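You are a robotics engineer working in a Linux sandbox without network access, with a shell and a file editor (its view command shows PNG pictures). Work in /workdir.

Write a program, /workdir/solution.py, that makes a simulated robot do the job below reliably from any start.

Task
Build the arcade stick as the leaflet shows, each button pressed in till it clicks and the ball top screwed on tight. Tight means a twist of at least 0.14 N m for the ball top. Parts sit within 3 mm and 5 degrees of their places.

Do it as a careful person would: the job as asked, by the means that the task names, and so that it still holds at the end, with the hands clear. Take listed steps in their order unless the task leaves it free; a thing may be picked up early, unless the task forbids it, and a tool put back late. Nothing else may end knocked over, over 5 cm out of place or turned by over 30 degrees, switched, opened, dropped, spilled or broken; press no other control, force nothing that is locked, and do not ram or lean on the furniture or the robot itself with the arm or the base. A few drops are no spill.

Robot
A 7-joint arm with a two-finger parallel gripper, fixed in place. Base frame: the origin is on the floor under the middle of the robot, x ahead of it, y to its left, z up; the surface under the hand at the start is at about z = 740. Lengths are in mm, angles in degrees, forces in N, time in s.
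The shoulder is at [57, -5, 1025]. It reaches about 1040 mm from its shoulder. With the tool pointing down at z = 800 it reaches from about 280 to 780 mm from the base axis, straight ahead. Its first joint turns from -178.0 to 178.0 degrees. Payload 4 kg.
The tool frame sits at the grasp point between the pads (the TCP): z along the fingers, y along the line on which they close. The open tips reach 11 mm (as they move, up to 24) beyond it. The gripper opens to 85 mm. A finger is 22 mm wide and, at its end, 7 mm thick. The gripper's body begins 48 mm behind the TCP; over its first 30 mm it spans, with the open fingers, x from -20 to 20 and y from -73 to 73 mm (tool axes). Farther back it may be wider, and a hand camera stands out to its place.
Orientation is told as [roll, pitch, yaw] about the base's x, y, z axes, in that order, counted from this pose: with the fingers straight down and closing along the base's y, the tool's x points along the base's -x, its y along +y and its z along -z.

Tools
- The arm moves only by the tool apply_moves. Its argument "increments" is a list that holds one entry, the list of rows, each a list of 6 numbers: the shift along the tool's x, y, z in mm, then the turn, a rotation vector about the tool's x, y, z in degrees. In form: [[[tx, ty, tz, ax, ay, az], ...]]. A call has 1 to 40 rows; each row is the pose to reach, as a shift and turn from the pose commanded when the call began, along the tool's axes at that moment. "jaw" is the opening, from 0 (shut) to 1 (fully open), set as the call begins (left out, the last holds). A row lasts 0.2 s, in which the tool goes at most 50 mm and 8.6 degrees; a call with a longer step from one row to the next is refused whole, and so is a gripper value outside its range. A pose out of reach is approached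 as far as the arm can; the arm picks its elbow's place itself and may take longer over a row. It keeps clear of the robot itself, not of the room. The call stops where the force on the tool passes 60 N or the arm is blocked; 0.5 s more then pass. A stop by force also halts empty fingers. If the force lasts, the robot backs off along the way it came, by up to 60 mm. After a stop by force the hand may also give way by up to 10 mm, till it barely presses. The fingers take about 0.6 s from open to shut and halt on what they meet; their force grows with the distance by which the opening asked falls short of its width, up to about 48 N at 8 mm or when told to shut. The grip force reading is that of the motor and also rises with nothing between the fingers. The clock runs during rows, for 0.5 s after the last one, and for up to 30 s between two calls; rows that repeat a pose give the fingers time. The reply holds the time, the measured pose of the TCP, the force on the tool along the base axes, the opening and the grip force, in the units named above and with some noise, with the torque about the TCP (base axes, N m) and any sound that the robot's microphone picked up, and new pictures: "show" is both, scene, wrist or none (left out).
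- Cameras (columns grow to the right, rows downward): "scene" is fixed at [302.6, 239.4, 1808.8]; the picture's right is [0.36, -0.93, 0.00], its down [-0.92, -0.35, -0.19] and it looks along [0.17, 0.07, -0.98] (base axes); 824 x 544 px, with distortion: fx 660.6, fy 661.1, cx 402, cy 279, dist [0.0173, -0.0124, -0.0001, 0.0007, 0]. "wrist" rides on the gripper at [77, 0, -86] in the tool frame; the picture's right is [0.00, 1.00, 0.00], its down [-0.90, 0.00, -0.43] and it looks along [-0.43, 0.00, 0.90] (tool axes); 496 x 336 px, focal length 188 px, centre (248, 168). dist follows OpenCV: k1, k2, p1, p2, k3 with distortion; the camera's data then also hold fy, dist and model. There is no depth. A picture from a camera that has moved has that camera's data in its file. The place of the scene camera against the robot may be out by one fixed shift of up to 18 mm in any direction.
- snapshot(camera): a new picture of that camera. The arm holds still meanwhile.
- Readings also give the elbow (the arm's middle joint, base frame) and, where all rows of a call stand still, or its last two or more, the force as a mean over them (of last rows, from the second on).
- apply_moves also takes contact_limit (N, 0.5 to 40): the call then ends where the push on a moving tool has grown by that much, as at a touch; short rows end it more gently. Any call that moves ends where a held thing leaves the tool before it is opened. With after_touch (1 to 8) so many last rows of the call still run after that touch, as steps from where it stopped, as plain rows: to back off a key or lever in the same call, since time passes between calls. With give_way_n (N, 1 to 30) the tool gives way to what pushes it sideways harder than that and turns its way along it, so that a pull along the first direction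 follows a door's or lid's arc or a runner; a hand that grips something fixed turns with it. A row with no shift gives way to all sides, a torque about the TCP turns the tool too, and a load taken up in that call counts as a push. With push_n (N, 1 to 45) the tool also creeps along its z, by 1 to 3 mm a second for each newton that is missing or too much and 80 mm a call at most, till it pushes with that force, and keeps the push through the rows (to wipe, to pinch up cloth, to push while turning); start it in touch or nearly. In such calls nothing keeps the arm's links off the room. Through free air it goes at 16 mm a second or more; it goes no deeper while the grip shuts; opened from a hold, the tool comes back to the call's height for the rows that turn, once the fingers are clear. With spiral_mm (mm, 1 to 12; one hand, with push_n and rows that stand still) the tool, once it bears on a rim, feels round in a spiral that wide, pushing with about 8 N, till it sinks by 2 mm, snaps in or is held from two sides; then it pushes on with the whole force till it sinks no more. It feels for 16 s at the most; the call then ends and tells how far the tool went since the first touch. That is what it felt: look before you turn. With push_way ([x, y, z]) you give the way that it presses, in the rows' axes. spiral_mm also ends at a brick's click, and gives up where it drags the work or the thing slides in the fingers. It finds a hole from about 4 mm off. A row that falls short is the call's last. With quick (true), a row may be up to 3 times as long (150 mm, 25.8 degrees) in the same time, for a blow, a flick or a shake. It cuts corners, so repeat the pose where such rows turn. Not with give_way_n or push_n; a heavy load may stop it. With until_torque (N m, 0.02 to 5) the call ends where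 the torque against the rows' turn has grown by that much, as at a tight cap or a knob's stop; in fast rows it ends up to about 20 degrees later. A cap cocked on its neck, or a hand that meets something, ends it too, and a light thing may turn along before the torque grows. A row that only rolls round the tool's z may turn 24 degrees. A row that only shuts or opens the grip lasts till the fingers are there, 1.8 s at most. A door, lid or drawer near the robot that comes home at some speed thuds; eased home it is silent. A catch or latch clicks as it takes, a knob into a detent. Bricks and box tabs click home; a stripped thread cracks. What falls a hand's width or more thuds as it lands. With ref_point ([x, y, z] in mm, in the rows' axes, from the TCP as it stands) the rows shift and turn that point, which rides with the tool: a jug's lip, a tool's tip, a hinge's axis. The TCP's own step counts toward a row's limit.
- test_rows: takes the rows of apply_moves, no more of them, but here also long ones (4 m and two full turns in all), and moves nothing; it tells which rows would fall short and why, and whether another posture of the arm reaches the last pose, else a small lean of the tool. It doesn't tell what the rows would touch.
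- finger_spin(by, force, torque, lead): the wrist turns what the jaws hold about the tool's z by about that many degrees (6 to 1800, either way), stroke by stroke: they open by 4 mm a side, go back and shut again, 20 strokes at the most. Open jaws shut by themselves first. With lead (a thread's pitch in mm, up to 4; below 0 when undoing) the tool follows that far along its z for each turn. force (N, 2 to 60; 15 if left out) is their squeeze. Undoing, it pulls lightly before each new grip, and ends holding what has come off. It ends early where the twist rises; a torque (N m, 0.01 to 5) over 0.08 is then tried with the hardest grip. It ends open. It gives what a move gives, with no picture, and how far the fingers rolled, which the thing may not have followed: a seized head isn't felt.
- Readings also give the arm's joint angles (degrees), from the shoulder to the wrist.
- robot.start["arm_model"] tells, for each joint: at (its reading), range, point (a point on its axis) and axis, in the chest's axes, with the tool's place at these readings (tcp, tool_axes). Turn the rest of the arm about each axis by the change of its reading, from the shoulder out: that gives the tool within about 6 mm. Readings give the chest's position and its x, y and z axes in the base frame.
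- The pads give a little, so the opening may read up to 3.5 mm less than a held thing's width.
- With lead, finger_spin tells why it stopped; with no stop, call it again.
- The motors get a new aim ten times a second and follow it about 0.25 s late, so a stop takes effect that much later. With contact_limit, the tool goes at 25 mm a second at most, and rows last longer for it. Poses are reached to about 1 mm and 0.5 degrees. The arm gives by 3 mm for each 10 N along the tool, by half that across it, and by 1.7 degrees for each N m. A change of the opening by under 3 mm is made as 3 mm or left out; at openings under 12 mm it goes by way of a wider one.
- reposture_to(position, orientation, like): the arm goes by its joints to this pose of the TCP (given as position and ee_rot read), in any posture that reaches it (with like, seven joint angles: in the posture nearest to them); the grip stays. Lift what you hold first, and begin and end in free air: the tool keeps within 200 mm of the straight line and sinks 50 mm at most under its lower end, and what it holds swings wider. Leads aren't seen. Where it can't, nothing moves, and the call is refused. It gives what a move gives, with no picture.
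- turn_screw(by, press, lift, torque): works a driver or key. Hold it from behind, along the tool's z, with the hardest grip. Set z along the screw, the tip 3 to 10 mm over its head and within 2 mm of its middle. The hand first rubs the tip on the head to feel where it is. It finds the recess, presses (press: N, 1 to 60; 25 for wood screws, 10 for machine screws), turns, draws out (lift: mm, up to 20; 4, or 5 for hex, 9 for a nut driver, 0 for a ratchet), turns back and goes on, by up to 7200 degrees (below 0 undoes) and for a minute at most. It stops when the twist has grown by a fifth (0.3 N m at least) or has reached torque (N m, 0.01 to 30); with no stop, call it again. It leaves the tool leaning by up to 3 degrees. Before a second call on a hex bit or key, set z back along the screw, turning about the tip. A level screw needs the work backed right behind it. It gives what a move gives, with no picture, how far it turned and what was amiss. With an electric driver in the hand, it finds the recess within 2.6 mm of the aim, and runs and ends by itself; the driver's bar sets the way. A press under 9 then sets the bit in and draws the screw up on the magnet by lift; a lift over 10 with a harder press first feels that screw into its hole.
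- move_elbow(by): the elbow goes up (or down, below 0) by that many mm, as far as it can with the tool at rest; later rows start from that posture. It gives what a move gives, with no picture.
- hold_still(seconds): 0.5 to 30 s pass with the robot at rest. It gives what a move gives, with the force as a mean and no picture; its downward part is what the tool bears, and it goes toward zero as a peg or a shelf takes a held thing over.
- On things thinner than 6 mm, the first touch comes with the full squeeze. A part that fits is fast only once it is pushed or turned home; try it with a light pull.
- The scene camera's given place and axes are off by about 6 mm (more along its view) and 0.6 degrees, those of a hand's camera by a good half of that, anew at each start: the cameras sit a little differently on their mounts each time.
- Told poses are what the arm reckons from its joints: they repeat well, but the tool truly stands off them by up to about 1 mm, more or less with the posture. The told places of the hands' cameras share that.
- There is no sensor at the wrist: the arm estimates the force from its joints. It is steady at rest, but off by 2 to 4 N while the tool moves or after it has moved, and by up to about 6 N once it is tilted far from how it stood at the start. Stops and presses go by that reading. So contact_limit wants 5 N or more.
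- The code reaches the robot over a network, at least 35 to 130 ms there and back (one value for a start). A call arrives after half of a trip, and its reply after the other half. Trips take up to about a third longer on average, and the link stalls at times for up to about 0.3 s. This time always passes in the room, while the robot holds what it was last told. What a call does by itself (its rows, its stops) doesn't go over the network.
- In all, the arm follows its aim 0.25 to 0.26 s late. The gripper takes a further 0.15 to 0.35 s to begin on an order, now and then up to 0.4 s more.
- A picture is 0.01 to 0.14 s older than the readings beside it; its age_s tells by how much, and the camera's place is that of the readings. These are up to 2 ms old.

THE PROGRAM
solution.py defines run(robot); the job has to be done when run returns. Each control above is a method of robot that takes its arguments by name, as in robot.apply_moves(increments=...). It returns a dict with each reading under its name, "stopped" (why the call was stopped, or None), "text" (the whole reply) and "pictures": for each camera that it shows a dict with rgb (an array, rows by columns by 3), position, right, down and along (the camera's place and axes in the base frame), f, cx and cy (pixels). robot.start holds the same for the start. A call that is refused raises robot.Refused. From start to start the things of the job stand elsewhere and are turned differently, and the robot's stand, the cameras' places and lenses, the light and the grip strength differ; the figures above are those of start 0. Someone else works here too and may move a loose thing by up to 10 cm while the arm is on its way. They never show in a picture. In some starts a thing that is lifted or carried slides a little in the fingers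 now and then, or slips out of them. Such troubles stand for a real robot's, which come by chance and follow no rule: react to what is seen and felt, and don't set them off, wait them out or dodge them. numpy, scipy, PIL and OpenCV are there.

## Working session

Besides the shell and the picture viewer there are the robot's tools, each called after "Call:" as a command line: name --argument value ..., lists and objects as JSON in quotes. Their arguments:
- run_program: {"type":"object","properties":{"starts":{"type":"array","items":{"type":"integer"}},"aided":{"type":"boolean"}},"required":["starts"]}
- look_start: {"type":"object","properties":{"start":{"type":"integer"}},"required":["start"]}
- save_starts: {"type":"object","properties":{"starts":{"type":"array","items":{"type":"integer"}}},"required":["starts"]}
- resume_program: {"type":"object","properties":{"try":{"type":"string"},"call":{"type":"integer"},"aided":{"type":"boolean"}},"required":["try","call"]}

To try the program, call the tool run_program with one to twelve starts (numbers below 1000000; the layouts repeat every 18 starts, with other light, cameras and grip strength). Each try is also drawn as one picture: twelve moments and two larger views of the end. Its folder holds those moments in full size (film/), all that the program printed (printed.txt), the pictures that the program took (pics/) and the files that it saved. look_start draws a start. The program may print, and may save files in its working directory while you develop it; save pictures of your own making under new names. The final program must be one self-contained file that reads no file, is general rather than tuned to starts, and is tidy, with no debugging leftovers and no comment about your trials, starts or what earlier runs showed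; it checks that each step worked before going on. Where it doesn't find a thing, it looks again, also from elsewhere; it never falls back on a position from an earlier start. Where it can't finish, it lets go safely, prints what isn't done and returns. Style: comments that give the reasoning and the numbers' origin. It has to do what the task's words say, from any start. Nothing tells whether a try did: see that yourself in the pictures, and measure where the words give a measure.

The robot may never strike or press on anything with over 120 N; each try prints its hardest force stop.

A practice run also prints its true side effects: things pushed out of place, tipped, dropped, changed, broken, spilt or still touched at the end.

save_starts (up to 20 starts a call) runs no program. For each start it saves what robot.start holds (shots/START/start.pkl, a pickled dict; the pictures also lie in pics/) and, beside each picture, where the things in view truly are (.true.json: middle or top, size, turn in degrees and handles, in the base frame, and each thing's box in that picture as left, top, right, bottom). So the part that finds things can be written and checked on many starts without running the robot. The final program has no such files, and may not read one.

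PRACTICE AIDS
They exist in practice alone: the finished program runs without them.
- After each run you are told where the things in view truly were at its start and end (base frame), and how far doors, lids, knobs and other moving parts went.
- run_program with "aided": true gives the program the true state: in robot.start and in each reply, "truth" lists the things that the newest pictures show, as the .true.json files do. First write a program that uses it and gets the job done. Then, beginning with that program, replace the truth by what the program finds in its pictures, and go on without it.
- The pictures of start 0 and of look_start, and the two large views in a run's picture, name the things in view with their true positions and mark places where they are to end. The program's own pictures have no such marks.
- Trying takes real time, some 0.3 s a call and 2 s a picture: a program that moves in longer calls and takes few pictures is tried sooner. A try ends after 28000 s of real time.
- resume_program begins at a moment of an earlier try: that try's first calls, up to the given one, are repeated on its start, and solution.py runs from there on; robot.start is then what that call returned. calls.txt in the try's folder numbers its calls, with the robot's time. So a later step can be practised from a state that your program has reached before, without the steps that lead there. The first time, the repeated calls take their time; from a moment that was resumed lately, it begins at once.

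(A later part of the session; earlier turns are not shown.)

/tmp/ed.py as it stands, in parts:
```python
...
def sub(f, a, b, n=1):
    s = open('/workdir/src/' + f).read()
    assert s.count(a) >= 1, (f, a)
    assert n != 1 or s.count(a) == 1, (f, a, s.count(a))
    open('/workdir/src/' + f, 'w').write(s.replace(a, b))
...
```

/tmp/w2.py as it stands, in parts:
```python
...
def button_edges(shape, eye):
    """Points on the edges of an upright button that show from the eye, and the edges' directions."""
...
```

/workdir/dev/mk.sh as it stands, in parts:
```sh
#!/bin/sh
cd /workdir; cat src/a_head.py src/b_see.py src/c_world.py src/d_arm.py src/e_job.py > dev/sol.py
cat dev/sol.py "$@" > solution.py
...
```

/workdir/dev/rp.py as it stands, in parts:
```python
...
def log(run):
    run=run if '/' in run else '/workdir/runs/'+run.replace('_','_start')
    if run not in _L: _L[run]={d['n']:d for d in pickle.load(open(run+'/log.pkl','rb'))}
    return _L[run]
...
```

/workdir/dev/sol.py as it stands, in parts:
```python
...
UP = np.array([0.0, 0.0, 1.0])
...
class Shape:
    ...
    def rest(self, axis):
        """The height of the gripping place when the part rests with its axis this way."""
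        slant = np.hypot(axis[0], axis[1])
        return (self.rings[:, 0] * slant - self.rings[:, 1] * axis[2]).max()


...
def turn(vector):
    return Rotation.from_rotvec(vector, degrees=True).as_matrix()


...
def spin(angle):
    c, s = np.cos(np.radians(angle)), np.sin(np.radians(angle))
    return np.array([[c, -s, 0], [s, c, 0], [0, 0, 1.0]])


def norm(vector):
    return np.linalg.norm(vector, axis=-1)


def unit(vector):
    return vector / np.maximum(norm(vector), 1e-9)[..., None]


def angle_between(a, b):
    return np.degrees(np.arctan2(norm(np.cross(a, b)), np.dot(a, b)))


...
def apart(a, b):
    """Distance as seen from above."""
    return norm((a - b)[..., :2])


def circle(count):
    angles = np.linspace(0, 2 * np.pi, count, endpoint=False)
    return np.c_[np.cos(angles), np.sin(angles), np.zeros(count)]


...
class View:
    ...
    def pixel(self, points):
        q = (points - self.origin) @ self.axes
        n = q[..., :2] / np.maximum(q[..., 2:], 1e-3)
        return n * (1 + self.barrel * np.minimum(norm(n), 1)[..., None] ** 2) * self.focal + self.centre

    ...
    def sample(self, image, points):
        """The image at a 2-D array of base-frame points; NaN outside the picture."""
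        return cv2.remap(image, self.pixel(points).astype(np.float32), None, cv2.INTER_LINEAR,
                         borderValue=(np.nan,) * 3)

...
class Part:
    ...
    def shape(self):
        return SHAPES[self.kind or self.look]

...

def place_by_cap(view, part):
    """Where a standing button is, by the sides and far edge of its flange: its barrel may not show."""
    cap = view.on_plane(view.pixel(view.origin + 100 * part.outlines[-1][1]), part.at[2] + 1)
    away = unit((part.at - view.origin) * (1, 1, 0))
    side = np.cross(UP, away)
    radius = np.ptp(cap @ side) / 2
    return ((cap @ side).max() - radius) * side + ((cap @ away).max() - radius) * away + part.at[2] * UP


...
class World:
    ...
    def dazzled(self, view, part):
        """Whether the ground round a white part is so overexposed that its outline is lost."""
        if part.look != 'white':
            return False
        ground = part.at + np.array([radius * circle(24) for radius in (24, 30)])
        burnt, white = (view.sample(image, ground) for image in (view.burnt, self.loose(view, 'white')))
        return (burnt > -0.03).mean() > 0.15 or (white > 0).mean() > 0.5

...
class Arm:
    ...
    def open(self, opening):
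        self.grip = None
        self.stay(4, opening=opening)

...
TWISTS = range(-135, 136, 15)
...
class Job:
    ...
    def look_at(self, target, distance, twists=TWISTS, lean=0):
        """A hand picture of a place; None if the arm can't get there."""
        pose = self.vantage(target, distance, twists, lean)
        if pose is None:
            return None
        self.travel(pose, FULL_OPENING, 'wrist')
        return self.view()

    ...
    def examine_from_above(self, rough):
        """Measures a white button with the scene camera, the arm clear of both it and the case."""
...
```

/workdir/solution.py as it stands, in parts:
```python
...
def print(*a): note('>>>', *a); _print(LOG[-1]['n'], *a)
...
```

```bash
cd /workdir && sed -n 1,400p src/e_job.py
```

```text
# ---------------------------------------------------------------------------- the job

TWISTS = range(-135, 136, 15)
ATTEMPTS = 8
BALL_TORQUE = 0.2       # 0.14 N m are asked for; the rest allows for the noise of the reading


@dataclass
class Held:
    """A part in the fingers: its gripping place and its axis in the tool frame."""
    kind: str
    at: np.ndarray
    axis: np.ndarray

    def poses(self, target, up=None):
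        """Hand poses that bring the part to the target with its axis, or the given way, up."""
        axes = swing(self.axis if up is None else up, UP)
        return [(target - spin(yaw) @ axes @ self.at, spin(yaw) @ axes) for yaw in range(0, 360, 15)]

    def resting(self, spot, up):
        """Hand poses in which the part touches the table at this spot."""
        poses = self.poses(spot + SHAPES[self.kind].rest(swing(up, UP) @ self.axis) * UP, up)
        # One that is left lying goes crosswise, since the wrist leans farthest to the sides.
        return [pose for pose in poses if abs(pose[1] @ self.axis @ spin(azimuth(spot))[:, 0]) < 0.45]


class Job:
    def __init__(self, robot):
        self.robot = robot
        self.troubles = Mishap, robot.Refused, ValueError       # the last from a fit to a spoilt picture
        self.arm = Arm(robot)
        self.world = None
        self.held = None
        self.mount = np.zeros(6)
        self.tints = {}
        self.misgrips = []      # hand poses at which a grip has failed
        self.cocked = False     # whether the last press found its button stuck above the hole
        self.ball = None        # the ball's place and axis when it was last known
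        self.ball_in_doubt = False
        self.undone = ['the buttons', 'the sleeve', 'the washer', 'the ball top']

    # ---- planning and travelling

    def body(self, opening):
        """The points of the hand and of what it holds, in the tool frame."""
        points = hand_points(opening)
        if self.held:
            points = np.r_[points, SHAPES[self.held.kind].points(self.held.axis, 12) + self.held.at]
        return points

    def best(self, poses, points, ignoring=(), room=12):
        """The cost of the easiest of the poses that leaves the points room, and that pose."""
        least, choice = np.inf, None
        for cost, pose in sorted(((strain(pose), pose) for pose in poses), key=lambda pair: pair[0]):
            if cost < least:
                gap = self.world.clearance(points @ pose[1].T + pose[0], ignoring)
                cost += (max(room - gap, 0) / 4) ** 2 + 25 * max(3 - gap, 0) if gap > -1 else np.inf
                if cost < least:
                    least, choice = cost, pose
        return least, choice

    def travel(self, goal, opening=None, show=None):
        """Goes up, across and down to a pose, no higher than it has to."""
        if self.arm.flipped:
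            self.go_home()
        points = self.body(max(self.arm.opening, opening or 0))
        ends = (self.arm.pose, goal)
        needed = min(15, *(self.world.clearance(points @ axes.T + at) - 1 for at, axes in ends))
        for height in self.world.table + np.arange(30, 360, 10):
            up, over = ((np.r_[at[:2], max(at[2], height)], axes) for at, axes in ends)
            across = route(up, over, 35)
            if all(self.world.clearance(points @ axes.T + at) > max(needed, 6)
                   for at, axes in route(up, over, 12)):
                break
        # A repeated row at each corner keeps the arm from cutting it.
        poses = route(self.arm.pose, up, 25) + [up] if up[0][2] > self.arm.at[2] else []
        poses += across + [over] + (route(over, goal, 25) if over[0][2] > goal[0][2] else [])
        self.arm.follow(poses + [goal], opening, show, in_free_air=True)
        if norm(goal[0] - self.arm.at) > 15 or norm(turn_vector(goal[1].T @ self.arm.axes)) > 6:
            raise Mishap('the arm fell short of a pose')

    def go_home(self):
        """Draws the hand up and back from the leaflet, and sets the joints to their usual posture."""
        home = SHOULDER + spin(azimuth(self.arm.at)) @ (430, 0, -25)
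        self.arm.rise(60)
        with suppress(Mishap):      # with a joint at its end it gets only part of the way
            self.arm.go((home, self.arm.axes))
        self.arm.reposture(home)

    def view(self):
        view = View(self.arm.reply['pictures'], 'wrist', self.mount)
        return view.balance(self.tints['wrist']) if self.tints else view

    def vantage(self, target, distance, twists=TWISTS, lean=0):
        """A pose with the target that far beyond the TCP, leaning outward as much as need be."""
        points = hand_points(FULL_OPENING)
        outward = np.cross(spin(azimuth(target))[:, 0], UP)
        concessions = product(range(0, 56, 8), range(0, 161, 20))
        for extra, farther in sorted(concessions, key=lambda pair: pair[0] + pair[1] / 3):
            turns = [turn(extra * outward) @ tool_axes(target, twist, lean) for twist in twists]
            poses = [(target - (distance + farther) * axes[:, 2], axes) for axes in turns]
            cost, pose = self.best(poses, points, room=22)
            if cost < 4:
                return pose
        return None

    def look_at(self, target, distance, twists=TWISTS, lean=0):
        """A hand picture of a place; None if the arm can't get there."""
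        pose = self.vantage(target, distance, twists, lean)
        if pose is None:
            return None
        self.travel(pose, FULL_OPENING, 'wrist')
        return self.view()

    # ---- finding the case and the leaflet

    def scene(self, reply=None):
        """A scene picture, moved so that the case stands where the hand camera has it."""
        view = View((reply or self.robot.snapshot(camera='scene'))['pictures'], 'scene')
        if 'scene' not in self.tints:
            self.tints['scene'] = table_tint([view], self.world.case, BEIGE, 0.13)
        anchor(view.balance(self.tints['scene']), self.world.case, self.world.empty)
        return view

    def first_sight_of_case(self, pictures):
        angle = azimuth(self.arm.at)
        for offset in (0, 45, -45, 90, -90, None):
            for camera in ('wrist', 'scene'):
                case = find_case(View(pictures, camera), TABLE_GUESS + CASE_HEIGHT)
                if case is not None:
                    return case
            if offset is not None:      # the arm may hide it from one camera and miss it with the other
                self.arm.reposture(SHOULDER + spin(angle + offset) @ (430, 0, 30))
                self.arm.stay(2, show='both')
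                pictures = self.arm.reply['pictures']
        raise Mishap('the case is nowhere to be seen')

    def calibrate(self, first):
        """Finds the case and the error of the hand camera's mount, from the first pictures on."""
        self.mount, self.tints = np.zeros(6), {}
        self.world = World(self.first_sight_of_case(first['pictures']))
        self.arm.reposture(SHOULDER + spin(azimuth(self.world.case)) @ (430, 0, -25))
        for _ in range(3):
            views, cases = [], []
            # Twists tell the camera's sideways error from the case's place, leans its height.
            for twist, lean, spot in ((0, 25, (20, 0)), (-70, 0, (10, 0)), (0, -12, (45, 15)),
                                      (70, 0, (45, 15)), (0, 0, (-10, 0))):
                target = place(self.world.case, (*spot, 0))
                view = self.look_at(target - 30 * tool_axes(target, twist)[:, 0], 85, [twist], lean)
                case = view and find_case(view, self.world.case[2])
                if case is not None:
                    views.append(view)
                    cases.append(case)
                    self.world.case = case
            if len(views) >= 4:
                mount, case, misfit = calibrate(views, cases, self.world.empty)
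                if misfit < 0.4:        # a good fit leaves some 0.15 pixels
                    self.mount, self.world = mount, World(case)
                    self.tints['wrist'] = table_tint(views, case, finger_tint(views[-1]) + BEIGE, 0.03)
                    return [view.balance(self.tints['wrist']) for view in views]
        raise Mishap('the hand camera could not be calibrated on the case')

    def find_case_again(self):
        """Finds the case anew when it is not where it was."""
        for distance, twist in ((170, 0), (240, 60), (240, -60)):
            pose = self.vantage(self.world.case[:3], distance, [twist])
            if pose is not None:
                self.travel(pose, show='wrist')
                case = find_case(self.view(), self.world.case[2])
                if case is None:
                    case = find_case(self.scene(), self.world.case[2])
                if case is not None:
                    self.world.case = case
                    return
        raise Mishap('the case is not to be seen')

    def read_leaflet(self, first):
        """Finds the leaflet, which the hand has to keep clear of, and reads the colours from it."""
        middle = self.world.case[:3]
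        for side in (None, None, 0, -25, 25):
            if side is None:
                view = self.scene(None if 'scene' in self.tints else first)
            else:
                view = self.look_at(SHOULDER + spin(side) @ (middle - SHOULDER), 260, [0], 30)
            leaflet, fit = find_leaflet(view, self.world.case) if view else (None, 0)
            if fit < 0.7:
                continue
            self.world.leaflet = leaflet
            view = self.look_at(on_sheet(leaflet, (30, 45)), 170, [-15, 0, 15], 32)
            leaflet, fit = find_leaflet(view, self.world.case, leaflet) if view else (None, 0)
            if fit > 0.7:
                self.world.leaflet = leaflet
                colours = read_colours(view, leaflet)
                if colours:
                    return colours
        raise Mishap('the leaflet could not be read')

    # ---- finding a part

    def station(self, angle, reach):
        return SHOULDER * (1, 1, 0) + spin(angle) @ (reach, 0, self.world.table)

    def search(self):
        """Looks over the table bit by bit: with the scene camera, then from the hand."""
        self.world.note(self.scene())
        yield
        angles = azimuth(self.world.case) + np.array([-54, -36, -18, 0, 18, 36, 54])
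        stations = [self.station(angle, reach) for angle in angles for reach in (400, 580, 760)]
        while stations:
            stations.sort(key=lambda station: apart(station, self.arm.at))
            station = stations.pop(0)
            view = self.world.inside(station) > -20 and self.look_at(station, 170, [-30, 0, 30])
            if view:
                self.world.note(view, self.arm.opening)
                if len(stations) % 7 == 6:      # the arm now hides another part of the table
                    self.world.note(self.scene())
                yield

    def seen_near(self, view, part, within):
        """The nearest sighting in a hand picture that may be this part, or None."""
        seen = [other for other in self.world.note(view, self.arm.opening)
                if other.look == part.look and apart(other.at, part.at) < within]
        return min(seen, key=lambda other: apart(other.at, part.at), default=None)

    def examine_from_above(self, rough):
        """Measures a white button with the scene camera, the arm clear of both it and the case."""
        middle = azimuth(self.world.case)
        side = 1 if azimuth(rough.at) < middle else -1
        for angle in (45, 65, -70):
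            self.look_at(self.station(middle + side * angle, 420), 200, [0])
            view = self.scene()
            if view.anchored:
                part = min((part for part in self.world.sightings(view, None)
                            if part.look == rough.look and apart(part.at, rough.at) < 35),
                           key=lambda part: apart(part.at, rough.at), default=None)
                if part is not None:
                    part.kind, part.at = part.look, place_by_cap(view, part)
                    return part
        return None

    def examine(self, rough):
        """Looks at a sighting from close by, and slantwise from more sides if it is in doubt."""
        part, twists = None, TWISTS
        for views in range(4):
            view = self.look_at((part or rough).at, 70, twists, -20 * (views % 2))
            if view is None:
                break
            if self.world.dazzled(view, rough):
                part, misfit = self.examine_from_above(rough), 0
                break
            twist = posture(self.arm.pose)[3]
            twists = [other for other in twists if abs(other - twist) > 40]
            seen = self.seen_near(view, part or rough, 25 if part else 35)
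            if seen is None:
                # From one side it may be lost in glare, or merge with what is behind it.
                if part is None and views:
                    break
                continue
            seen.outlines = (part.outlines if part else []) + seen.outlines
            part = seen
            misfit, lead = fit_part(part)
            if spoilt_view(part) is not None:
                del part.outlines[spoilt_view(part)]
                misfit, lead = fit_part(part)
            if misfit < 0.55 and lead > 0.2 and (part.axis[2] > 0.9 or len(part.outlines) > 1):
                break
        self.world.forget(rough.at, 0)
        self.world.forget((part or rough).at, 18)
        # A dark sliver of something else can pass for a black part, but from one side only.
        if part is None or misfit > (0.8 if part.kind in BLACK and len(part.outlines) == 1 else 1.3):
            return None
        self.world.parts.append(part)
        return part

    def locate(self, kind):
        """A part of this kind, freshly measured."""
        search, tried = self.search(), []
        margin = 15 if kind in BLACK else -15       # gaps along the table's edge are black too
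        while True:
            hopefuls = [part for part in self.world.parts
                        if part.look == LOOKS[kind] and part.kind in (kind, None)
                        and self.world.inside(part.at) > margin
                        and sum(apart(part.at, spot) < 15 for spot in tried) < 2]
            if not hopefuls:
                if next(search, 'over') == 'over':
                    raise Mishap(f'no {kind} part is to be seen')
                continue
            rough = min(hopefuls, key=lambda part: (part.kind is None, not part.in_the_open,
                                                    apart(part.at, self.world.case[:3])))
            tried.append(rough.at)
            part = self.examine(rough)
            if part and part.kind == kind:
                return part

    def ball_axis(self, ball):
        """Which way the ball's top points: away from its hole, or up if no side shows one."""
        if self.ball is not None and apart(ball.at, self.ball[0]) < 14:
            # Since it was last known it can only have rolled, by as much as it has moved.
            axis = turn(np.degrees(np.cross(UP, ball.at - self.ball[0]) / 17.5)) @ self.ball[1]
            return UP if angle_between(axis, UP) < 22 else axis
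        # A ball that has fallen can rest with its hole slanting down. Only low views show that, and
        # in them the ball's shaded underside has a clarity of 0.3 by itself.
        widest, sides, lean, least = (135, 7, -35, 0.42) if self.ball_in_doubt else (105, 4, 0, 0.3)
        found = []
        for twist in np.linspace(-widest, widest, sides):
            view = self.look_at(ball.at + 30 * tool_axes(ball.at, twist, lean)[:, 0], 45, [twist], lean)
            if view:
                way, clarity = find_thread(view, ball.at)
                if clarity > least:
                    found.append(way * clarity * (way @ unit(view.origin - ball.at)) ** 2)
        return -unit(np.sum(found, 0)) if found else UP

    # ---- gripping and setting down

    def grip_for(self, part, axes):
        """How the part would sit in a hand turned this way, with the tips clear of the ground."""
        offset, width = part.handle(axes)
        ground, room = UP @ axes, part.at[2] - part.floor + 9 * part.on_peg - 2.5
        if part.on_head and not part.askew(axes):       # there the flange counts as the ground
            ground, room = -part.axis @ axes, -offset - 3.5
        slant, steep = abs(ground[0]), max(-ground[2], 0.1)
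        # A low part is taken by the lower corner of a leaning finger.
        aside = 0
        if slant > 0.1:
            aside = np.clip(HALF_FINGER - (room - 3 * steep) / slant, 0, 9 if part.flat else 6)
        bite = np.clip((room - (HALF_FINGER - aside) * slant) / steep, 0.7, part.shape.bite)
        at = np.array([-np.sign(ground[0]) * aside, 0, fingertip(width) - bite])
        return Held(part.kind, at - offset * part.axis @ axes, part.axis @ axes)

    def plan_grip(self, part, turns, then):
        """The hand's axes that are best for gripping the part and for what is then done with it."""
        wide, narrow = (hand_points(max(map(part.span, turns)) + extra) for extra in (14, 6))
        least, choice = np.inf, None
        for axes in sorted(turns, key=lambda axes: axes[2, 2]):
            held = self.grip_for(part, axes)
            pose, later = (part.at - axes @ held.at, axes), then(held, axes)
            if not later:
                continue
            cost = sum((angle_between(turned[:, 2], -UP) / 35) ** 2 for turned in (axes, later[0][1]))
            cost += 30 * sum(apart(at, pose[0]) < 20 and norm(turn_vector(other.T @ axes)) < 25
                             for at, other in self.misgrips)
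            if cost < least and strain((pose[0] + 45 * UP, axes)) < np.inf:
                cost += self.best([pose], wide, [part])[0]
                if cost < least:
                    cost += self.best(later, narrow, [part])[0]
                    if cost < least:
                        least, choice = cost, axes
        return choice

    def look_again(self, part):
        """Corrects the part's place by the picture just taken, in case it has been moved."""
        view = self.view()
        if self.world.dazzled(view, part):
            return
        seen = self.seen_near(view, part, 20)
        if seen is None:
            # Glare or what is behind it may hide its outline. It is gone if the ground shows instead.
            ground = np.maximum(likeness(view, 'table'), likeness(view, 'wood'))
            ring = part.at + 0.3 * part.shape.width * circle(16)
            if (view.sample(ground, ring[None]) > 0).mean() < 0.6:
                return
            self.world.forget(part.at, 0)
            raise Mishap(f'the {part.kind} part is no longer where it was')
        misfit, at, _ = fit_outlines(seen, part.shape, lambda x: (np.r_[x[:2], part.at[2]], part.axis),
                                     part.at[:2])
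        if apart(at, part.at) > (4 if misfit < 0.7 else 8):
            self.world.forget(part.at, 22)
            self.world.parts.append(seen)
            raise Mishap(f'the {part.kind} part has moved')
        if misfit < 0.7:
            part.at = at

    def close_on(self, part, axes):
        """Shuts the fingers on a part. Returns whether it is as wide as it should be that way."""
        held, width, span = self.grip_for(part, axes), part.handle(axes)[1], part.span(axes)
        self.travel((part.at - axes @ held.at + 45 * UP, axes), 70, 'wrist')
        self.look_again(part)
        goal = part.at - axes @ held.at
        self.misgrips.append((goal, axes))
        self.arm.go((goal + 35 * UP, axes), 3, opening=span + 14)
        self.arm.feel((goal - 4 * part.flat * UP, axes), 9)
        if self.arm.at[2] > goal[2] + 2.5 + 2 * part.flat:
            raise Mishap(f'the fingers met something on the way down to the {part.kind} part')
        if part.flat:       # only corners that are pressed on the ground catch it
            self.arm.push(8)
            self.arm.push(8, opening=0)
        self.arm.stay(5, opening=0)
        as_seen = width - 3.5 < self.arm.opening < span + 2.5
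        if not (as_seen or part.kind in BUTTONS and 17 < self.arm.opening < span + 8):
            self.arm.open(span + 14)
            raise Mishap(f'the fingers missed the {part.kind} part')
        self.misgrips.pop()
        return as_seen

    def grip(self, part, axes):
        if part.from_afar:
            # The scene camera's place may be a few mm out. A pinch crosswise to the grip lines it up.
            across = self.plan_grip(part, [spin(angle) @ axes for angle in (90, -90)],
                                    lambda held, _: held.poses(part.at + 30 * UP))
            if across is not None:
```

```bash
cd /workdir && sed -n 400,790p src/e_job.py
```

```text
            if across is not None:
                self.close_on(part, across)
                self.let_go(14)
        as_seen = self.close_on(part, axes)
        self.world.take(part)
        # The fingers centre it between them; along them it stays where it stood.
        offset = (part.at - self.arm.at) @ self.arm.axes * (1, 0, 1)
        self.held = Held(part.kind, offset, part.axis @ self.arm.axes)
        self.arm.grip = self.arm.opening
        self.arm.rise(20)
        if not as_seen:     # on a clear spot it can be looked at from all sides
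            self.put_down(self.world.clear_spots(part), UP @ self.arm.axes)
            raise Mishap(f'the {part.kind} part did not lie as it seemed to')

    def let_go(self, by=10):
        self.held = None
        self.arm.open(self.arm.opening + by)
        self.arm.rise(30)

    def put_down(self, spots, up):
        """Sets the held part down on the first spot that will do, with this way of the tool frame up."""
        held, points = self.held, hand_points(self.arm.opening + 6)
        poses = (self.best(held.resting(spot, up), points)[1] for spot in spots)
        pose = next(filter(None, poses), None)
        if pose is None:
            raise Mishap('there is no way to set the part down')
        self.travel((pose[0] + 25 * UP, pose[1]))
        touch = np.inf
        while self.arm.at[2] < touch - 1.5:     # so light a touch counts only if it is felt twice
            touch = self.arm.at[2]
            self.arm.feel((pose[0] - 14 * UP, pose[1]), 5)
        at, axis = self.arm.at + self.arm.axes @ held.at, self.arm.axes @ held.axis
        if abs(self.arm.at[2] - pose[0][2]) > 10:
            self.world.no_table_at(at)
            raise Mishap('the table is not where the part was to be set down')
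        self.world.expect(held.kind, at)
        if held.kind == 'ball' and self.ball is not None:
            self.ball = at, axis
        self.let_go()

    def set_aside(self, part):
        """Moves a part to a clear spot, and on the way raises its axis as far as that can be done."""
        tilt = angle_between(part.axis, UP)
        anyhow = [tool_axes(part.at, twist, lean) for twist in TWISTS for lean in range(-50, 51, 5)]
        # To raise it the fingers have to close along the hinge of that turn.
        along = [spin(heading(part.axis) + side) @ POINTING_DOWN @ turn((0, lean, 0))
                 for side in (0, 180) for lean in range(-55, 56, 5)] if 12 < tilt < 168 else anyhow
        choices = [(rest, along) for rest in part.shape.tilts if tilt - 100 < rest < tilt - 12]
        # Where it has rolled up against something, any grip that has room has to do.
        choices += [(None, along)] * (part.kind != 'ball') + [(None, anyhow)]
        for (rest, turns), spot in product(choices, self.world.clear_spots(part)):
            def way_up(held, axes):
                if rest is None:
                    return UP @ axes
                ups = [turn((0, side * rest, 0)) @ held.axis for side in (-1, 1)]
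                return min(ups, key=lambda up: up[2])

            axes = self.plan_grip(part, turns, lambda held, axes: held.resting(spot, way_up(held, axes)))
            if axes is not None:
                self.grip(part, axes)
                return self.put_down([spot], way_up(self.held, axes))
        self.rake(part)

    def rake(self, part):
        """Draws a part that can't be gripped a little way into the open, with the shut fingertips."""
        rims, points = part.at + part.shape.points(part.axis, 36), hand_points(0)
        # Where there is room the tips are set on behind its top: then it rolls the right way if they slip.
        for behind, way in product((0.5, -0.15), self.world.ways_out(part)):
            touch = rims[np.argmax(rims @ (UP - behind * way))] - 3 * UP
            poses = [tips_on(touch, twist, lean) for twist in TWISTS for lean in range(-50, 51, 5)]
            poses = [(at, axes) for at, axes in poses if strain((at + 30 * UP, axes)) < np.inf
                     and self.best([(at + 40 * way, axes)], points, [part])[1]]
            _, pose = self.best(poses, points, [part])
            if pose is not None:
                self.travel((pose[0] + 30 * UP, pose[1]), 0)
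                self.arm.feel(pose)
                self.arm.feel((self.arm.aim + 40 * way, pose[1]), 20)
                self.world.forget(part.at, 0)
                self.world.expect(part.kind, part.at + 25 * way)
                return self.arm.rise(30)
        raise Mishap(f'the {part.kind} part lies where it can not be got at')

    def fetch(self, kind, spot, height):
        """Grips a part so that it can be put in upright at this spot and height on the case."""
        for _ in range(7):
            part = self.locate(kind)
            if kind == 'ball':
                if apart(part.at, SHOULDER) > 680:      # too far out to be seen from all sides
                    self.ball = None
                    self.set_aside(part)
                    continue
                part.axis = self.ball_axis(part)
                self.ball = part.at, part.axis
            if angle_between(part.axis, UP) > 12 or part.at[2] - part.floor < 10 and kind in BUTTONS:
                self.set_aside(part)
                continue
            # The wrist has to spin the ball about its thread, so that is gripped straight.
            leans = [0] if kind == 'ball' else [-20, 20] if part.flat else range(-20, 21, 5)
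            target = place(self.world.case, spot + height * UP)
            turns = [tool_axes(part.at, twist, lean) for twist, lean in product(TWISTS, leans)]
            axes = self.plan_grip(part, turns, lambda held, _: held.poses(target))
            if axes is not None:
                return self.grip(part, axes)
            self.set_aside(part)
        raise Mishap(f'the {kind} part could not be made ready')

    # ---- putting in

    def line_up(self, spot, entry, seat):
        """Carries the held part over a spot on the case, which is measured on the way.

        Entry and seat are the heights of its gripping place over the panel as it enters and as
        it is let go. Returns the hand's axes.
        """
        points = hand_points(self.arm.opening + 6)
        for _ in range(3):
            _, pose = self.best(self.held.poses(place(self.world.case, spot + seat * UP)), points)
            if pose is None:
                raise Mishap('the place on the case is out of reach')
            # Short of the spot by this much, the part does not hide it from the camera.
            at = pose[0] + (entry - seat + 14) * UP - 25 * unit(pose[1][:, 0] * (1, 1, 0))
            while self.world.clearance(self.body(self.arm.opening) @ pose[1].T + at) < 6:
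                at = at + 5 * UP
            self.travel((at, pose[1]), show='wrist')
            view = self.view()
            case = track_case(view, self.world.case, self.world.empty, spot, True)
            if case is not None:
                self.world.case = case
                return pose[1]
            self.find_case_again()
        raise Mishap('the place on the case could not be measured')

    def put_in(self, spot, mouth, depth, enough):
        """Lowers the held part by a depth past the mouth of its place, or by enough at least."""
        entry = mouth + SHAPES[self.held.kind].rest(UP)
        for _ in range(3):
            axes = self.line_up(spot, entry, entry - depth)
            start = place(self.world.case, spot + entry * UP) - axes @ self.held.at
            self.travel((start + 8 * UP, axes))
            caught = np.inf
            while self.arm.at[2] < caught - 1.5:        # for as long as it gets on
                self.arm.feel((np.r_[self.arm.aim[:2], start[2] - depth], axes), 8)
                if start[2] - self.arm.at[2] >= enough:
                    return
                caught = self.arm.at[2]
                self.arm.push(9, spiral_mm=4)
            self.arm.go((np.r_[self.arm.aim[:2], start[2] + 18], self.arm.axes), 10)
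        raise Mishap(f'the {self.held.kind} part does not go in')

    def tip_drop(self):
        """How far the lowest corner of the fingers lies under the held part's gripping place."""
        beyond = fingertip(self.arm.opening) - self.held.at[2]
        corners = np.array([(side - self.held.at[0], 0, beyond) for side in (-HALF_FINGER, HALF_FINGER)])
        return -(corners @ self.held.axis).min()

    def pressing_pose(self, top):
        """The pose in which the shut fingers touch this point, leaning only if it is far out."""
        for lean, twist in product(range(0, 31, 5), (posture(self.arm.pose)[3], 0)):
            at, axes = tips_on(top, twist, lean)
            room = self.world.clearance(hand_points(0) @ axes.T + at + 10 * UP, self.world.parts)
            if room > 5 and strain((at + 25 * UP, axes)) < np.inf:
                return at, axes
        raise Mishap('the button is out of reach')

    def press(self, hole, kind):
        """Presses a button that sits in its hole till it clicks."""
        top = place(self.world.case, HOLES[hole] + SEATED_TOP * UP)
        self.world.forget(top, 15)
        at, axes = self.pressing_pose(top)
        self.travel((at + 24 * UP, axes))
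        self.arm.stay(3, opening=0)
        self.arm.feel((at - 12 * UP, axes))
        # A button that has dropped in stands 2 mm proud. One that is higher has cocked or sits on
        # the rim, where pressing would wedge it; rubbed round, it rights itself.
        for width in (7, 10):
            if self.arm.at[2] > at[2] + 5:
                self.arm.push(9, spiral_mm=width)
        if self.arm.at[2] > at[2] + 5:      # it then counts as a loose part, to be put in anew
            self.cocked = True
            self.world.expect(kind, top, dropped=True)
            raise Mishap('the button does not go down into its hole')
        if self.arm.at[2] < at[2] - 4:
            raise Mishap('there is no button in the hole')
        for force in (25, 35, 45):
            if not self.arm.clicked:
                self.arm.push(force)
        if not self.arm.clicked:        # the last few newtons, short of the arm's own stop at 60
            self.arm.stay(1)
            self.arm.go((self.arm.at - 4 * UP, self.arm.axes), 1, contact_limit=10)
        self.arm.rise(55)               # the arm gives under the press, by up to half of this
        if not self.arm.clicked:
            raise Mishap('the button did not click')

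    def mount_button(self, hole, kind, again):
        sits = False
        if not again:
            self.arm.clicked = False
        elif not self.cocked:       # it may be in its hole already
            view = self.look_at(place(self.world.case, HOLES[hole]), 80)
            sits = view and shows_button(view, self.world.case, hole, kind)
        self.cocked = False
        if not sits:
            self.fetch(kind, HOLES[hole], 13)
            # The tips stop short of the flanges next to it; it drops the rest of the way.
            depth = max(SHAPES[kind].rest(UP) - self.tip_drop() - 4.5, 4.5)
            self.put_in(HOLES[hole], 0, depth, 3)
            self.let_go(6)
        self.press(hole, kind)
        self.world.filled[hole] = kind

    def look_at_shaft(self):
        """A slanting view of the shaft, with the case measured in it."""
        for _ in range(3):
            foot = place(self.world.case, SHAFT)
            poses = [(foot + 62 * UP + 45 * unit(axes[:, 0] * (1, 1, 0)), axes)
                     for axes in (tool_axes(foot, twist, -12) for twist in TWISTS)]
            _, pose = self.best(poses, hand_points(FULL_OPENING))
            if pose is not None:
                self.travel(pose, FULL_OPENING, 'wrist')
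                view = self.view()
                case = track_case(view, self.world.case, [], SHAFT, False)
                if case is not None:
                    self.world.case = case
                    return view
            self.find_case_again()
        raise Mishap('the shaft can not be looked at')

    def on_shaft(self, kind):
        view = self.look_at_shaft()
        if kind == 'sleeve':        # it has a shade of about 0.2, the bare metal one of 0.7
            return shaft_shade(view, self.world.case) < 0.42
        return washer_share(view, self.world.case) > 0.8       # the sleeve alone covers a third

    def slide_down(self):
        """Pushes down whatever hangs on the sleeve, with a finger on either side of it."""
        foot, opening = place(self.world.case, SHAFT), 20
        poses = Held('washer', fingertip(opening) * UP, -UP).poses(foot + 5 * UP)
        _, pose = self.best(poses, hand_points(opening))
        if pose is not None:
            self.travel((pose[0] + (STUD_TOP + 15) * UP, pose[1]), opening)
            self.arm.feel((pose[0] - 3 * UP, pose[1]))
            self.arm.rise(STUD_TOP + 15)

    def thread_on(self, kind, past):
        """Fetches the sleeve or the washer and lets it go on the shaft, under this height."""
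        rest = SHAPES[kind].rest(UP)
        self.world.wanted.add(kind)
        self.fetch(kind, SHAFT, rest + 8)
        depth = STUD_TOP - max(self.tip_drop() + 2.5 - rest, 1.5)
        self.put_in(SHAFT, STUD_TOP, depth, STUD_TOP - past)
        self.let_go()

    def mount_sleeve(self, again):
        if not (again and self.on_shaft('sleeve')):
            self.thread_on('sleeve', 12)
            if not self.on_shaft('sleeve'):
                raise Mishap('the sleeve is not on the shaft')
        self.world.wanted.discard('sleeve')

    def mount_washer(self, again):
        if again:
            self.slide_down()
            self.mount_sleeve(again)        # a jammed washer can draw the sleeve off
        if not (again and self.on_shaft('washer')):
            self.thread_on('washer', SLEEVE_TOP - 4)
            if not self.on_shaft('washer'):
                raise Mishap('the washer does not lie flat round the shaft')
        self.world.wanted.discard('washer')

    def ball_height(self):
        """How high the ball's middle is over the panel; None if it is not on the shaft."""
        view, foot = self.look_at_shaft(), place(self.world.case, SHAFT)
        image, guess = likeness(view, 'red'), foot + (BALL_SEAT + 3) * UP
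        for pixels in patches(image > 0, 400):
            if norm(pixels.mean(0) - view.pixel(guess)) < 15:
                ball = Part('red', guess, 0, [(view.origin, trace(view, image, pixels))], 'ball')
                _, at, _ = fit_outlines(ball, ball.shape, lambda x: (foot + x[0] * UP, UP), [BALL_SEAT])
                return at[2] - foot[2]
        return None

    def mount_ball(self, again):
        self.ball, self.ball_in_doubt = None, again
        height = self.ball_height() if again else None
        if height is None:
            self.fetch('ball', SHAFT, BALL_SEAT + 5)
            self.put_in(SHAFT, STUD_TOP, 6, 1.5)
            # Till its thread has caught it is loose on the stud, and a rolling wrist wanders by a
            # few mm. So it is pressed on through the first stroke, as far as the wrist turns.
            self.arm.push(8)
            self.arm.go((self.arm.aim, tool_axes(self.arm.aim, -140)), push_n=8)
            self.held, self.arm.grip = None, None
        else:
            width = SHAPES['ball'].width
            ball = Held('ball', (fingertip(width) - SHAPES['ball'].bite) * UP, -UP)
            poses = ball.poses(place(self.world.case, SHAFT + height * UP))
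            _, pose = self.best(poses, hand_points(width))
            if pose is None:
                raise Mishap('the ball is out of reach')
            self.travel((pose[0] + 35 * UP, pose[1]), width + 14)
            self.arm.feel(pose)
        # The thread has a pitch of 1 mm and takes six turns; a call does about two. The ball is
        # tight once a fresh grip meets the torque at once.
        for _ in range(8):
            reply = self.robot.finger_spin(by=1800, force=20, torque=BALL_TORQUE, lead=1.0)
            self.arm.take(reply)
            if self.arm.opening < 20:
                raise Mishap('the ball has come off')
            if 'torque' in str(reply['stopped']) and abs(reply['fingers rolled']) < 15:
                break
        else:
            raise Mishap('the ball does not get tight')
        self.arm.rise(45)
        height = self.ball_height()
        if height is None or height > BALL_SEAT + 2.5:
            raise Mishap('the ball is not screwed home')

    # ---- the whole

    def recover(self):
        """After a mishap: gets the hand empty and off everything."""
        lost = self.held if self.arm.grip is None else None
        if lost:
            self.held = None
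            at = self.arm.at + self.arm.axes @ lost.at
            at[2] = self.world.floor(at) + 15
            self.world.expect(lost.kind, at, dropped=True)
        self.arm.rise(40)
        if self.held:
            here = Part(LOOKS[self.held.kind], self.arm.at, self.world.table, [])
            self.put_down(self.world.clear_spots(here), self.held.axis)

    def attempt(self, name, step, *arguments):
        for number in range(ATTEMPTS):
            try:
                if number:
                    self.recover()
                return step(*arguments, again=number > 0)
            except self.troubles as trouble:
                print(f'{name}: {trouble}')
        raise Unfinished(f'{name} failed {ATTEMPTS} times')

    def survey(self, again):
        """Gets to know the case, the leaflet and the table. Returns the big buttons' colours."""
        if again:
            self.go_home()
            self.arm.stay(4, opening=FULL_OPENING, show='both')
        first = self.arm.reply
        views = self.calibrate(first)
        colours = self.read_leaflet(first)
        self.world.note(self.scene(first))
        for view in views:
            self.world.note(view, FULL_OPENING)
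        self.world.note(self.scene())
        return colours

    def build(self):
        colours = ['white'] * 3 + self.attempt('the survey', self.survey)
        steps = [(f'button {hole + 1} ({kind})', self.mount_button, hole, kind)
                 for hole, kind in enumerate(colours)]
        steps += [('the sleeve', self.mount_sleeve), ('the washer', self.mount_washer),
                  ('the ball top', self.mount_ball)]
        self.undone = [name for name, *_ in steps]
        for step in steps:
            self.attempt(*step)
            del self.undone[0]

    def withdraw(self):
        """Sets down what the hand may still hold, and leaves it well above the case."""
        for _ in range(3):
            with suppress(*self.troubles):
                self.recover()
                if self.world is not None:
                    self.look_at(self.world.case[:3], 200, [0])
                return


def run(robot):
    job = Job(robot)
    try:
        job.build()
    except Unfinished as trouble:
        print(f'Stopped: {trouble}.')
    job.withdraw()
    print(f'Not done: {", ".join(job.undone)}.' if job.undone else 'The arcade stick is built.')
```

```bash
cd /workdir && cat > /tmp/e1.py <<'EOF'
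import sys; sys.path.insert(0,'/tmp')
from ed import *
sub('b_see.py', '''def place_by_cap(view, part):''', '''def button_edges(shape, eye):
    """Points on those edges of an upright button that show from the eye, and the edges' directions."""
    (barrel, foot), (flange, under), (_, over), (plunger, top) = shape.rings
    drums = (barrel, foot, under), (flange, under, over), (plunger, over, top)
    side = unit(np.cross(UP, eye))
    points, ways = [], []
    for radius, low, high in drums:
        points += [radius * circle(36) + height * UP for height in (low, high)]
        points += [sign * radius * side + np.arange(low + 1, high, 2)[:, None] * UP for sign in (-1, 1)]
        ways += [np.cross(UP, circle(36))] * 2 + [np.tile(UP, (len(points[-1]), 1))] * 2
    points, ways = np.concatenate(points), np.concatenate(ways)
    sight = points[:, None] + np.arange(1, 35)[:, None] * unit(eye)
    hidden = np.any([(apart(sight, 0) < radius - 0.1) & (low < sight[..., 2]) & (sight[..., 2] < high)
                     for radius, low, high in drums], (0, 2))
    return points[~hidden], ways[~hidden]


def fit_edges(part, views):
    """Sets a resting button's place and axis to those at which its edges best match the pictures'.

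    The shaded side of a white button is coloured like the table, so its outline can mislead.
    """
    to_middle = part.shape.rings[0, 1] + part.shape.length / 2
    middle = part.at + to_middle * part.axis
    shifts = np.dstack([*np.mgrid[-5:6, -5:6], np.zeros((11, 11))]).reshape(-1, 3)
    slopes = [np.dstack(np.gradient(cv2.GaussianBlur(np.log(view.rgb[..., 2] + 20), (0, 0), 0.5))[::-1])
              for view in views]
    best = -np.inf
    for tilt in part.shape.tilts:
        for way in range(0, 360, 10) if tilt % 180 else [0]:
            axes = spin(way) @ turn((0, tilt, 0))
            at = np.r_[(middle - to_middle * axes[:, 2])[:2], part.floor + part.shape.rest(axes[:, 2])]
            scores = 0
            for view, slope in zip(views, slopes):
                points, ways = (v @ axes.T for v in button_edges(part.shape, (view.origin - at) @ axes))
                step = view.pixel(at + points + ways) - view.pixel(at + points)
                seen = np.nan_to_num(view.sample(slope, at + points + shifts[:, None]))
                # Brightness should change across an edge and not along it; by 10 % a pixel is plenty.
                across, along = (np.tanh(abs((seen * unit(v)).sum(-1)) / 0.1)
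                                 for v in (step[:, ::-1] * (1, -1), step))
                scores = scores + (across - along) @ norm(step) / np.sqrt(norm(step).sum())
            if scores.max() > best:
                best, part.at, part.axis = scores.max(), at + shifts[scores.argmax()], axes[:, 2]


def place_by_cap(view, part):''')
sub('e_job.py', '''        part, twists = None, TWISTS
        for views in range(4):
            view = self.look_at((part or rough).at, 70, twists, -20 * (views % 2))
            if view is None:
                break
            if self.world.dazzled(view, rough):
                part, misfit = self.examine_from_above(rough), 0
                break''', '''        part, twists, views = None, TWISTS, []
        for number in range(4):
            view = self.look_at((part or rough).at, 70, twists, -20 * (number % 2))
            if view is None:
                break
            if self.world.dazzled(view, rough):
                part, misfit, views = self.examine_from_above(rough), 0, []
                break''')
sub('e_job.py', '''                if part is None and views:
                    break
                continue
''', '''                if part is None and number:
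                    break
                continue
            views.append(view)
''')
sub('e_job.py', '''            return None
        self.world.parts.append(part)
        return part
''', '''            return None
        if part.kind == 'white' and len(views) > 1 and not part.propped:
            fit_edges(part, views)
        self.world.parts.append(part)
        return part
''')
EOF
python /tmp/e1.py && sh dev/mk.sh && awk 'length>105{print FILENAME": "FNR": "length}' solution.py; cat > /tmp/w3.py <<'EOF'
from rp import *
import sol, copy, time
seqs=pickle.load(open('/tmp/wset.pkl','rb'))
hard=[s for s in seqs if s['tilt']>60 and s['T'][2]<780]; up=[s for s in seqs if s['tilt']<5 and s['T'][2]<780]
up=[s for s in up if len(s['parts'])>1][:25]+[s for s in up if len(s['parts'])==1][::12]
fitted=pickle.load(open('/tmp/wfit.pkl','rb'))
for lab,S in (('hard',hard),('up',up)):
    ok=0; errs=[]; bad=[]; t0=time.time(); ms=[]
    for s in S:
        part,m,lead=copy.deepcopy(fitted[s['run'],s['first']])
        views=[view(dict(pictures=p,state=st)) for p,st in s['crops']]
        sol.fit_edges(part,views)
        e=apart(part.at-5.6*part.axis,s['T']); good=abs(angle_between(part.axis,UP)-s['tilt'])<15 and e<3.5
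        ok+=good; errs.append(e); ms.append((round(m,2),len(views)))
    print(lab,ok,len(S),np.percentile(errs,[50,90,100]).round(2),round((time.time()-t0)/len(S),2),sorted(ms),flush=True)
EOF
./py /tmp/w3.py
```

```text
solution.py: 516: 107
solution.py: 1581: 107
hard 43 43 [1.2 1.8 2.2] 1.04 [(np.float64(0.3), 3), (np.float64(0.34), 4), (np.float64(0.34), 4), (np.float64(0.46), 4), (np.float64(0.46), 4), (np.float64(0.47), 2), (np.float64(0.47), 4), (np.float64(0.48), 4), (np.float64(0.49), 4), (np.float64(0.49), 4), (np.float64(0.5), 3), (np.float64(0.5), 4), (np.float64(0.5), 4), (np.float64(0.52), 3), (np.float64(0.52), 4), (np.float64(0.53), 4), (np.float64(0.54), 3), (np.float64(0.54), 4), (np.float64(0.55), 4), (np.float64(0.57), 4), (np.float64(0.58), 4), (np.float64(0.59), 4), (np.float64(0.6), 4), (np.float64(0.6), 4), (np.float64(0.61), 2), (np.float64(0.61), 2), (np.float64(0.61), 4), (np.float64(0.61), 4), (np.float64(0.63), 4), (np.float64(0.68), 4), (np.float64(0.7), 4), (np.float64(0.72), 4), (np.float64(0.73), 4), (np.float64(0.73), 4), (np.float64(0.73), 4), (np.float64(0.75), 4), (np.float64(0.75), 4), (np.float64(0.76), 4), (np.float64(0.78), 4), (np.float64(0.81), 4), (np.float64(0.84), 3), (np.float64(0.93), 3), (np.float64(0.95), 2)]
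up 42 42 [0.9 1.4 1.7] 0.63 [(np.float64(0.16), 2), (np.float64(0.29), 1), (np.float64(0.29), 1), (np.float64(0.3), 1), (np.float64(0.32), 1), (np.float64(0.32), 1), (np.float64(0.32), 4), (np.float64(0.33), 3), (np.float64(0.34), 1), (np.float64(0.34), 1), (np.float64(0.35), 1), (np.float64(0.35), 1), (np.float64(0.35), 1), (np.float64(0.35), 1), (np.float64(0.36), 1), (np.float64(0.36), 1), (np.float64(0.36), 1), (np.float64(0.36), 2), (np.float64(0.37), 1), (np.float64(0.38), 1), (np.float64(0.4), 1), (np.float64(0.4), 2), (np.float64(0.42), 3), (np.float64(0.45), 3), (np.float64(0.46), 2), (np.float64(0.46), 3), (np.float64(0.47), 3), (np.float64(0.5), 3), (np.float64(0.51), 2), (np.float64(0.52), 2), (np.float64(0.52), 3), (np.float64(0.52), 3), (np.float64(0.54), 3), (np.float64(0.55), 2), (np.float64(0.57), 3), (np.float64(0.58), 4), (np.float64(0.61), 4), (np.float64(0.63), 3), (np.float64(0.64), 4), (np.float64(0.66), 4), (np.float64(0.74), 4), (np.float64(0.81), 3)]
```

```bash
cd /workdir && sed -n '516p;1581p' solution.py && cat dev/drop2.py && cat dev/tail.py | head -80
```

```text
            return self.shape.rings[0, 1] + self.shape.length / 2, min(self.shape.length, self.shape.width)
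        # Where there is room the tips are set on behind its top: then it rolls the right way if they slip.


DROP = dict(white=.5, red=.25, yellow=.25, green=.25, blue=.25, sleeve=.7, washer=0, ball=.5)
_line_up, RNG, DONE = Job.line_up, [], {}
def line_up(j, *a):
    if not RNG: RNG.append(np.random.default_rng(int(abs(j.robot.start['position'][0]) * 10 + abs(j.robot.start['position'][1]) * 1000 + j.robot.start['pictures']['wrist']['rgb'].sum() % 1000)))
    rng = RNG[0]; step = j.undone[0]
    if step not in DONE:
        DONE[step] = 1
        if j.robot.start['position'][2] > 0 and len(DONE) < 99 and not KEEP(j) and rng.random() < DROP[j.held.kind]:
            for _ in range(30):
                side = rng.integers(4); n = spin(90 * side)[:, 0]; t = spin(90 * side)[:, 1]
                half = CASE_HALF[side % 2], CASE_HALF[1 - side % 2]
                spot = place(j.world.case, n * (half[0] + rng.uniform(19, 28)) + t * rng.uniform(-.8, .8) * half[1] + UP * rng.uniform(-8, 5))
                up = turn((0, rng.choice([-1, 1]) * rng.uniform(20, 45), 0)) @ j.held.axis
                poses = j.held.poses(spot, up); rng.shuffle(poses)
                _, pose = j.best(poses[:8], j.body(j.arm.opening + 14), room=6)
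                if pose is not None:
                    j.travel(pose); j.arm.grip = None; j.arm.stay(4, opening=j.arm.opening + 14)
                    raise Mishap(f'INJECTED drop at {local(j.world.case, spot)}')
    return _line_up(j, *a)
def KEEP(j): return False
Job.line_up = line_up
_aside, _rake = Job.set_aside, Job.rake
def set_aside(j, part):
    key = (j.undone[0], 'raked')
    note('ASIDE', part.kind, local(j.world.case, part.at), 'tilt', round(angle_between(part.axis, UP)), 'dir', round(heading(part.axis) - j.world.case[3]) % 360, 'r', round(apart(part.at, SHOULDER)))
    if key not in DONE and LOOKS[part.kind] and box_distance(local(j.world.case, part.at), CASE_HALF) < 45 and RNG and RNG[0].random() < .5:
        DONE[key] = 1
        try: return j.rake(part)
        except Mishap as m: note('FORCED RAKE', m)
    return _aside(j, part)
def rake(j, part):
    a = local(j.world.case, part.at); _rake(j, part); print('RAKED', part.kind, a, 'tilt', round(angle_between(part.axis, UP)))
Job.set_aside, Job.rake = set_aside, rake


# ======== development logging only
import pickle, inspect, time, traceback, copy, zlib
np.set_printoptions(precision=1, suppress=True, linewidth=250)
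LOG, TXT, JOB = [], [], []
def note(*a): TXT.append(' '.join(str(x) for x in a))
class Proxy:
    def __init__(s, r): s.r, s.start, s.Refused, s.n, s.truth = r, r.start, r.Refused, 0, r.start.get('truth'); s.keep('start', {}, r.start)
    def keep(s, name, kw, rep):
        tag = '/'.join(f.function for f in inspect.stack(0)[::-1] if f.function not in ('run','_run','keep','call','build','attempt','follow','<module>','wrapped','__init__') and 'solution' in f.filename or False)
        j = JOB[0] if JOB else None
        d = {k: v for k, v in rep.items() if k not in ('pictures', 'text')}
        d.update(n=s.n, tag=tag, name=name, kw={k: v for k, v in kw.items() if k != 'increments'})
        if rep.get('pictures'):
            d['pictures'] = {c: {**p, 'rgb': cv2.imencode('.png', p['rgb'])[1]} for c, p in rep['pictures'].items()}
            if j: d['state'] = copy.deepcopy(dict(mount=j.mount, tints=j.tints, held=j.held and (j.held.kind, j.held.at, j.held.axis), case=j.world and j.world.case, leaflet=j.world and j.world.leaflet, filled=j.world and j.world.filled, parts=j.world and [(p.look, p.kind, p.at, p.axis, p.floor) for p in j.world.parts], top=j.world and j.world.top, fence=j.world and j.world.fence, block=j.world and j.world.block, dropped=j.world and j.world.dropped))
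        if rep.get('truth'): s.truth = rep['truth']
        LOG.append(d)
        if name not in ('start', 'snapshot'):
            ex = {k: v for k, v in rep.items() if k in ('heard', 'fingers rolled', 'the tool went since the first touch') or 'reach' in k}
            note(' ', s.n, rep['time_s'], '/'.join(tag.split('/')[-4:]), rep['position'], 'F', rep['wrist_force'], 'w', rep['gripper_width'], 'q', [round(q) for q in rep['joint angles']][2:], (rep['stopped'] or '')[:70], ex or '')
    def __getattr__(s, name):
        def call(**kw):
            rep = getattr(s.r, name)(**kw); s.n += 1; s.keep(name, kw, rep); return rep
        return call
def near(job, at):
    T = [t for t in job.robot.truth or [] if 'case' not in t['name'] and 'block' not in t['name']]
    if not T: return ''
    t = min(T, key=lambda t: apart(np.array(t['centre']), at))
    return f"TRUE {t['name']} d={np.array(t['centre']) - at} tilt {t['tilt']} yaw {t['yaw']}"
def watch(owner, name, say):
    f = getattr(owner, name) if owner else globals()[name]
    def wrapped(*a, **k):
        r = f(*a, **k); note(name.upper(), say(r, *a)); return r
    setattr(owner, name, wrapped) if owner else globals().__setitem__(name, wrapped)
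watch(None, 'fit_part', lambda r, p: f'{p.kind} {p.at} {p.axis} views {len(p.outlines)} misfit {r[0]:.2f} lead {r[1]:.2f} {near(JOB[0], p.at)}')
watch(Job, 'look_again', lambda r, j, p: f'{p.kind} {p.at} {near(j, p.at)}')
watch(None, 'calibrate', lambda r, *a: f'{r[0].round(2).tolist()} {r[1]} {r[2]:.2f} {len(a[0])}')
watch(None, 'track_case', lambda r, v, c, *a: f'{r} {None if r is None else r - c} ' + str([(t["centre"], t["yaw"]) for t in JOB[0].robot.truth or [] if 'case' in t['name']]))
watch(None, 'find_leaflet', lambda r, *a: f'{r[0]} {r[1]:.2f}')
watch(None, 'read_colours', lambda r, *a: r)
watch(None, 'find_thread', lambda r, *a: f'az {heading(r[0]):.0f} el {np.degrees(np.arcsin(r[0][2])):.0f} {r[1]:.2f}')
watch(Job, 'ball_axis', lambda r, j, b: f'az {heading(r):.0f} tilt {angle_between(r, UP):.0f} {near(j, b.at)}')
watch(Job, 'line_up', lambda r, j, *a: f'{j.held} {posture((j.arm.at, r))[3:]} HELD {j.arm.at + j.arm.axes @ j.held.at} {near(j, j.arm.at + j.arm.axes @ j.held.at)}')
watch(Job, 'grip', lambda r, j, p, ax: f'{p.kind} r {apart(p.at, SHOULDER):.0f} {posture((p.at, ax))[3:]}')
watch(None, 'shaft_shade', lambda r, *a: f'{r:.2f}')
watch(None, 'washer_share', lambda r, *a: f'{r:.2f}')
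watch(None, 'shows_button', lambda r, *a: f'{r} {a[2:]}')
watch(Job, 'ball_height', lambda r, *a: f'{r}')
_init = Job.__init__
def _i(s, r): JOB.append(s); s.world = s.held = None; _init(s, r)
Job.__init__ = _i
_print = print
def print(*a): note('>>>', *a); _print(LOG[-1]['n'], *a)
_run = run
def run(robot):
    try: _run(Proxy(robot))
    except Exception: print(traceback.format_exc()[-500:])
    finally:
        pickle.dump(LOG, open('log.pkl', 'wb')); open('log.txt', 'w').write('\n'.join(TXT))
```

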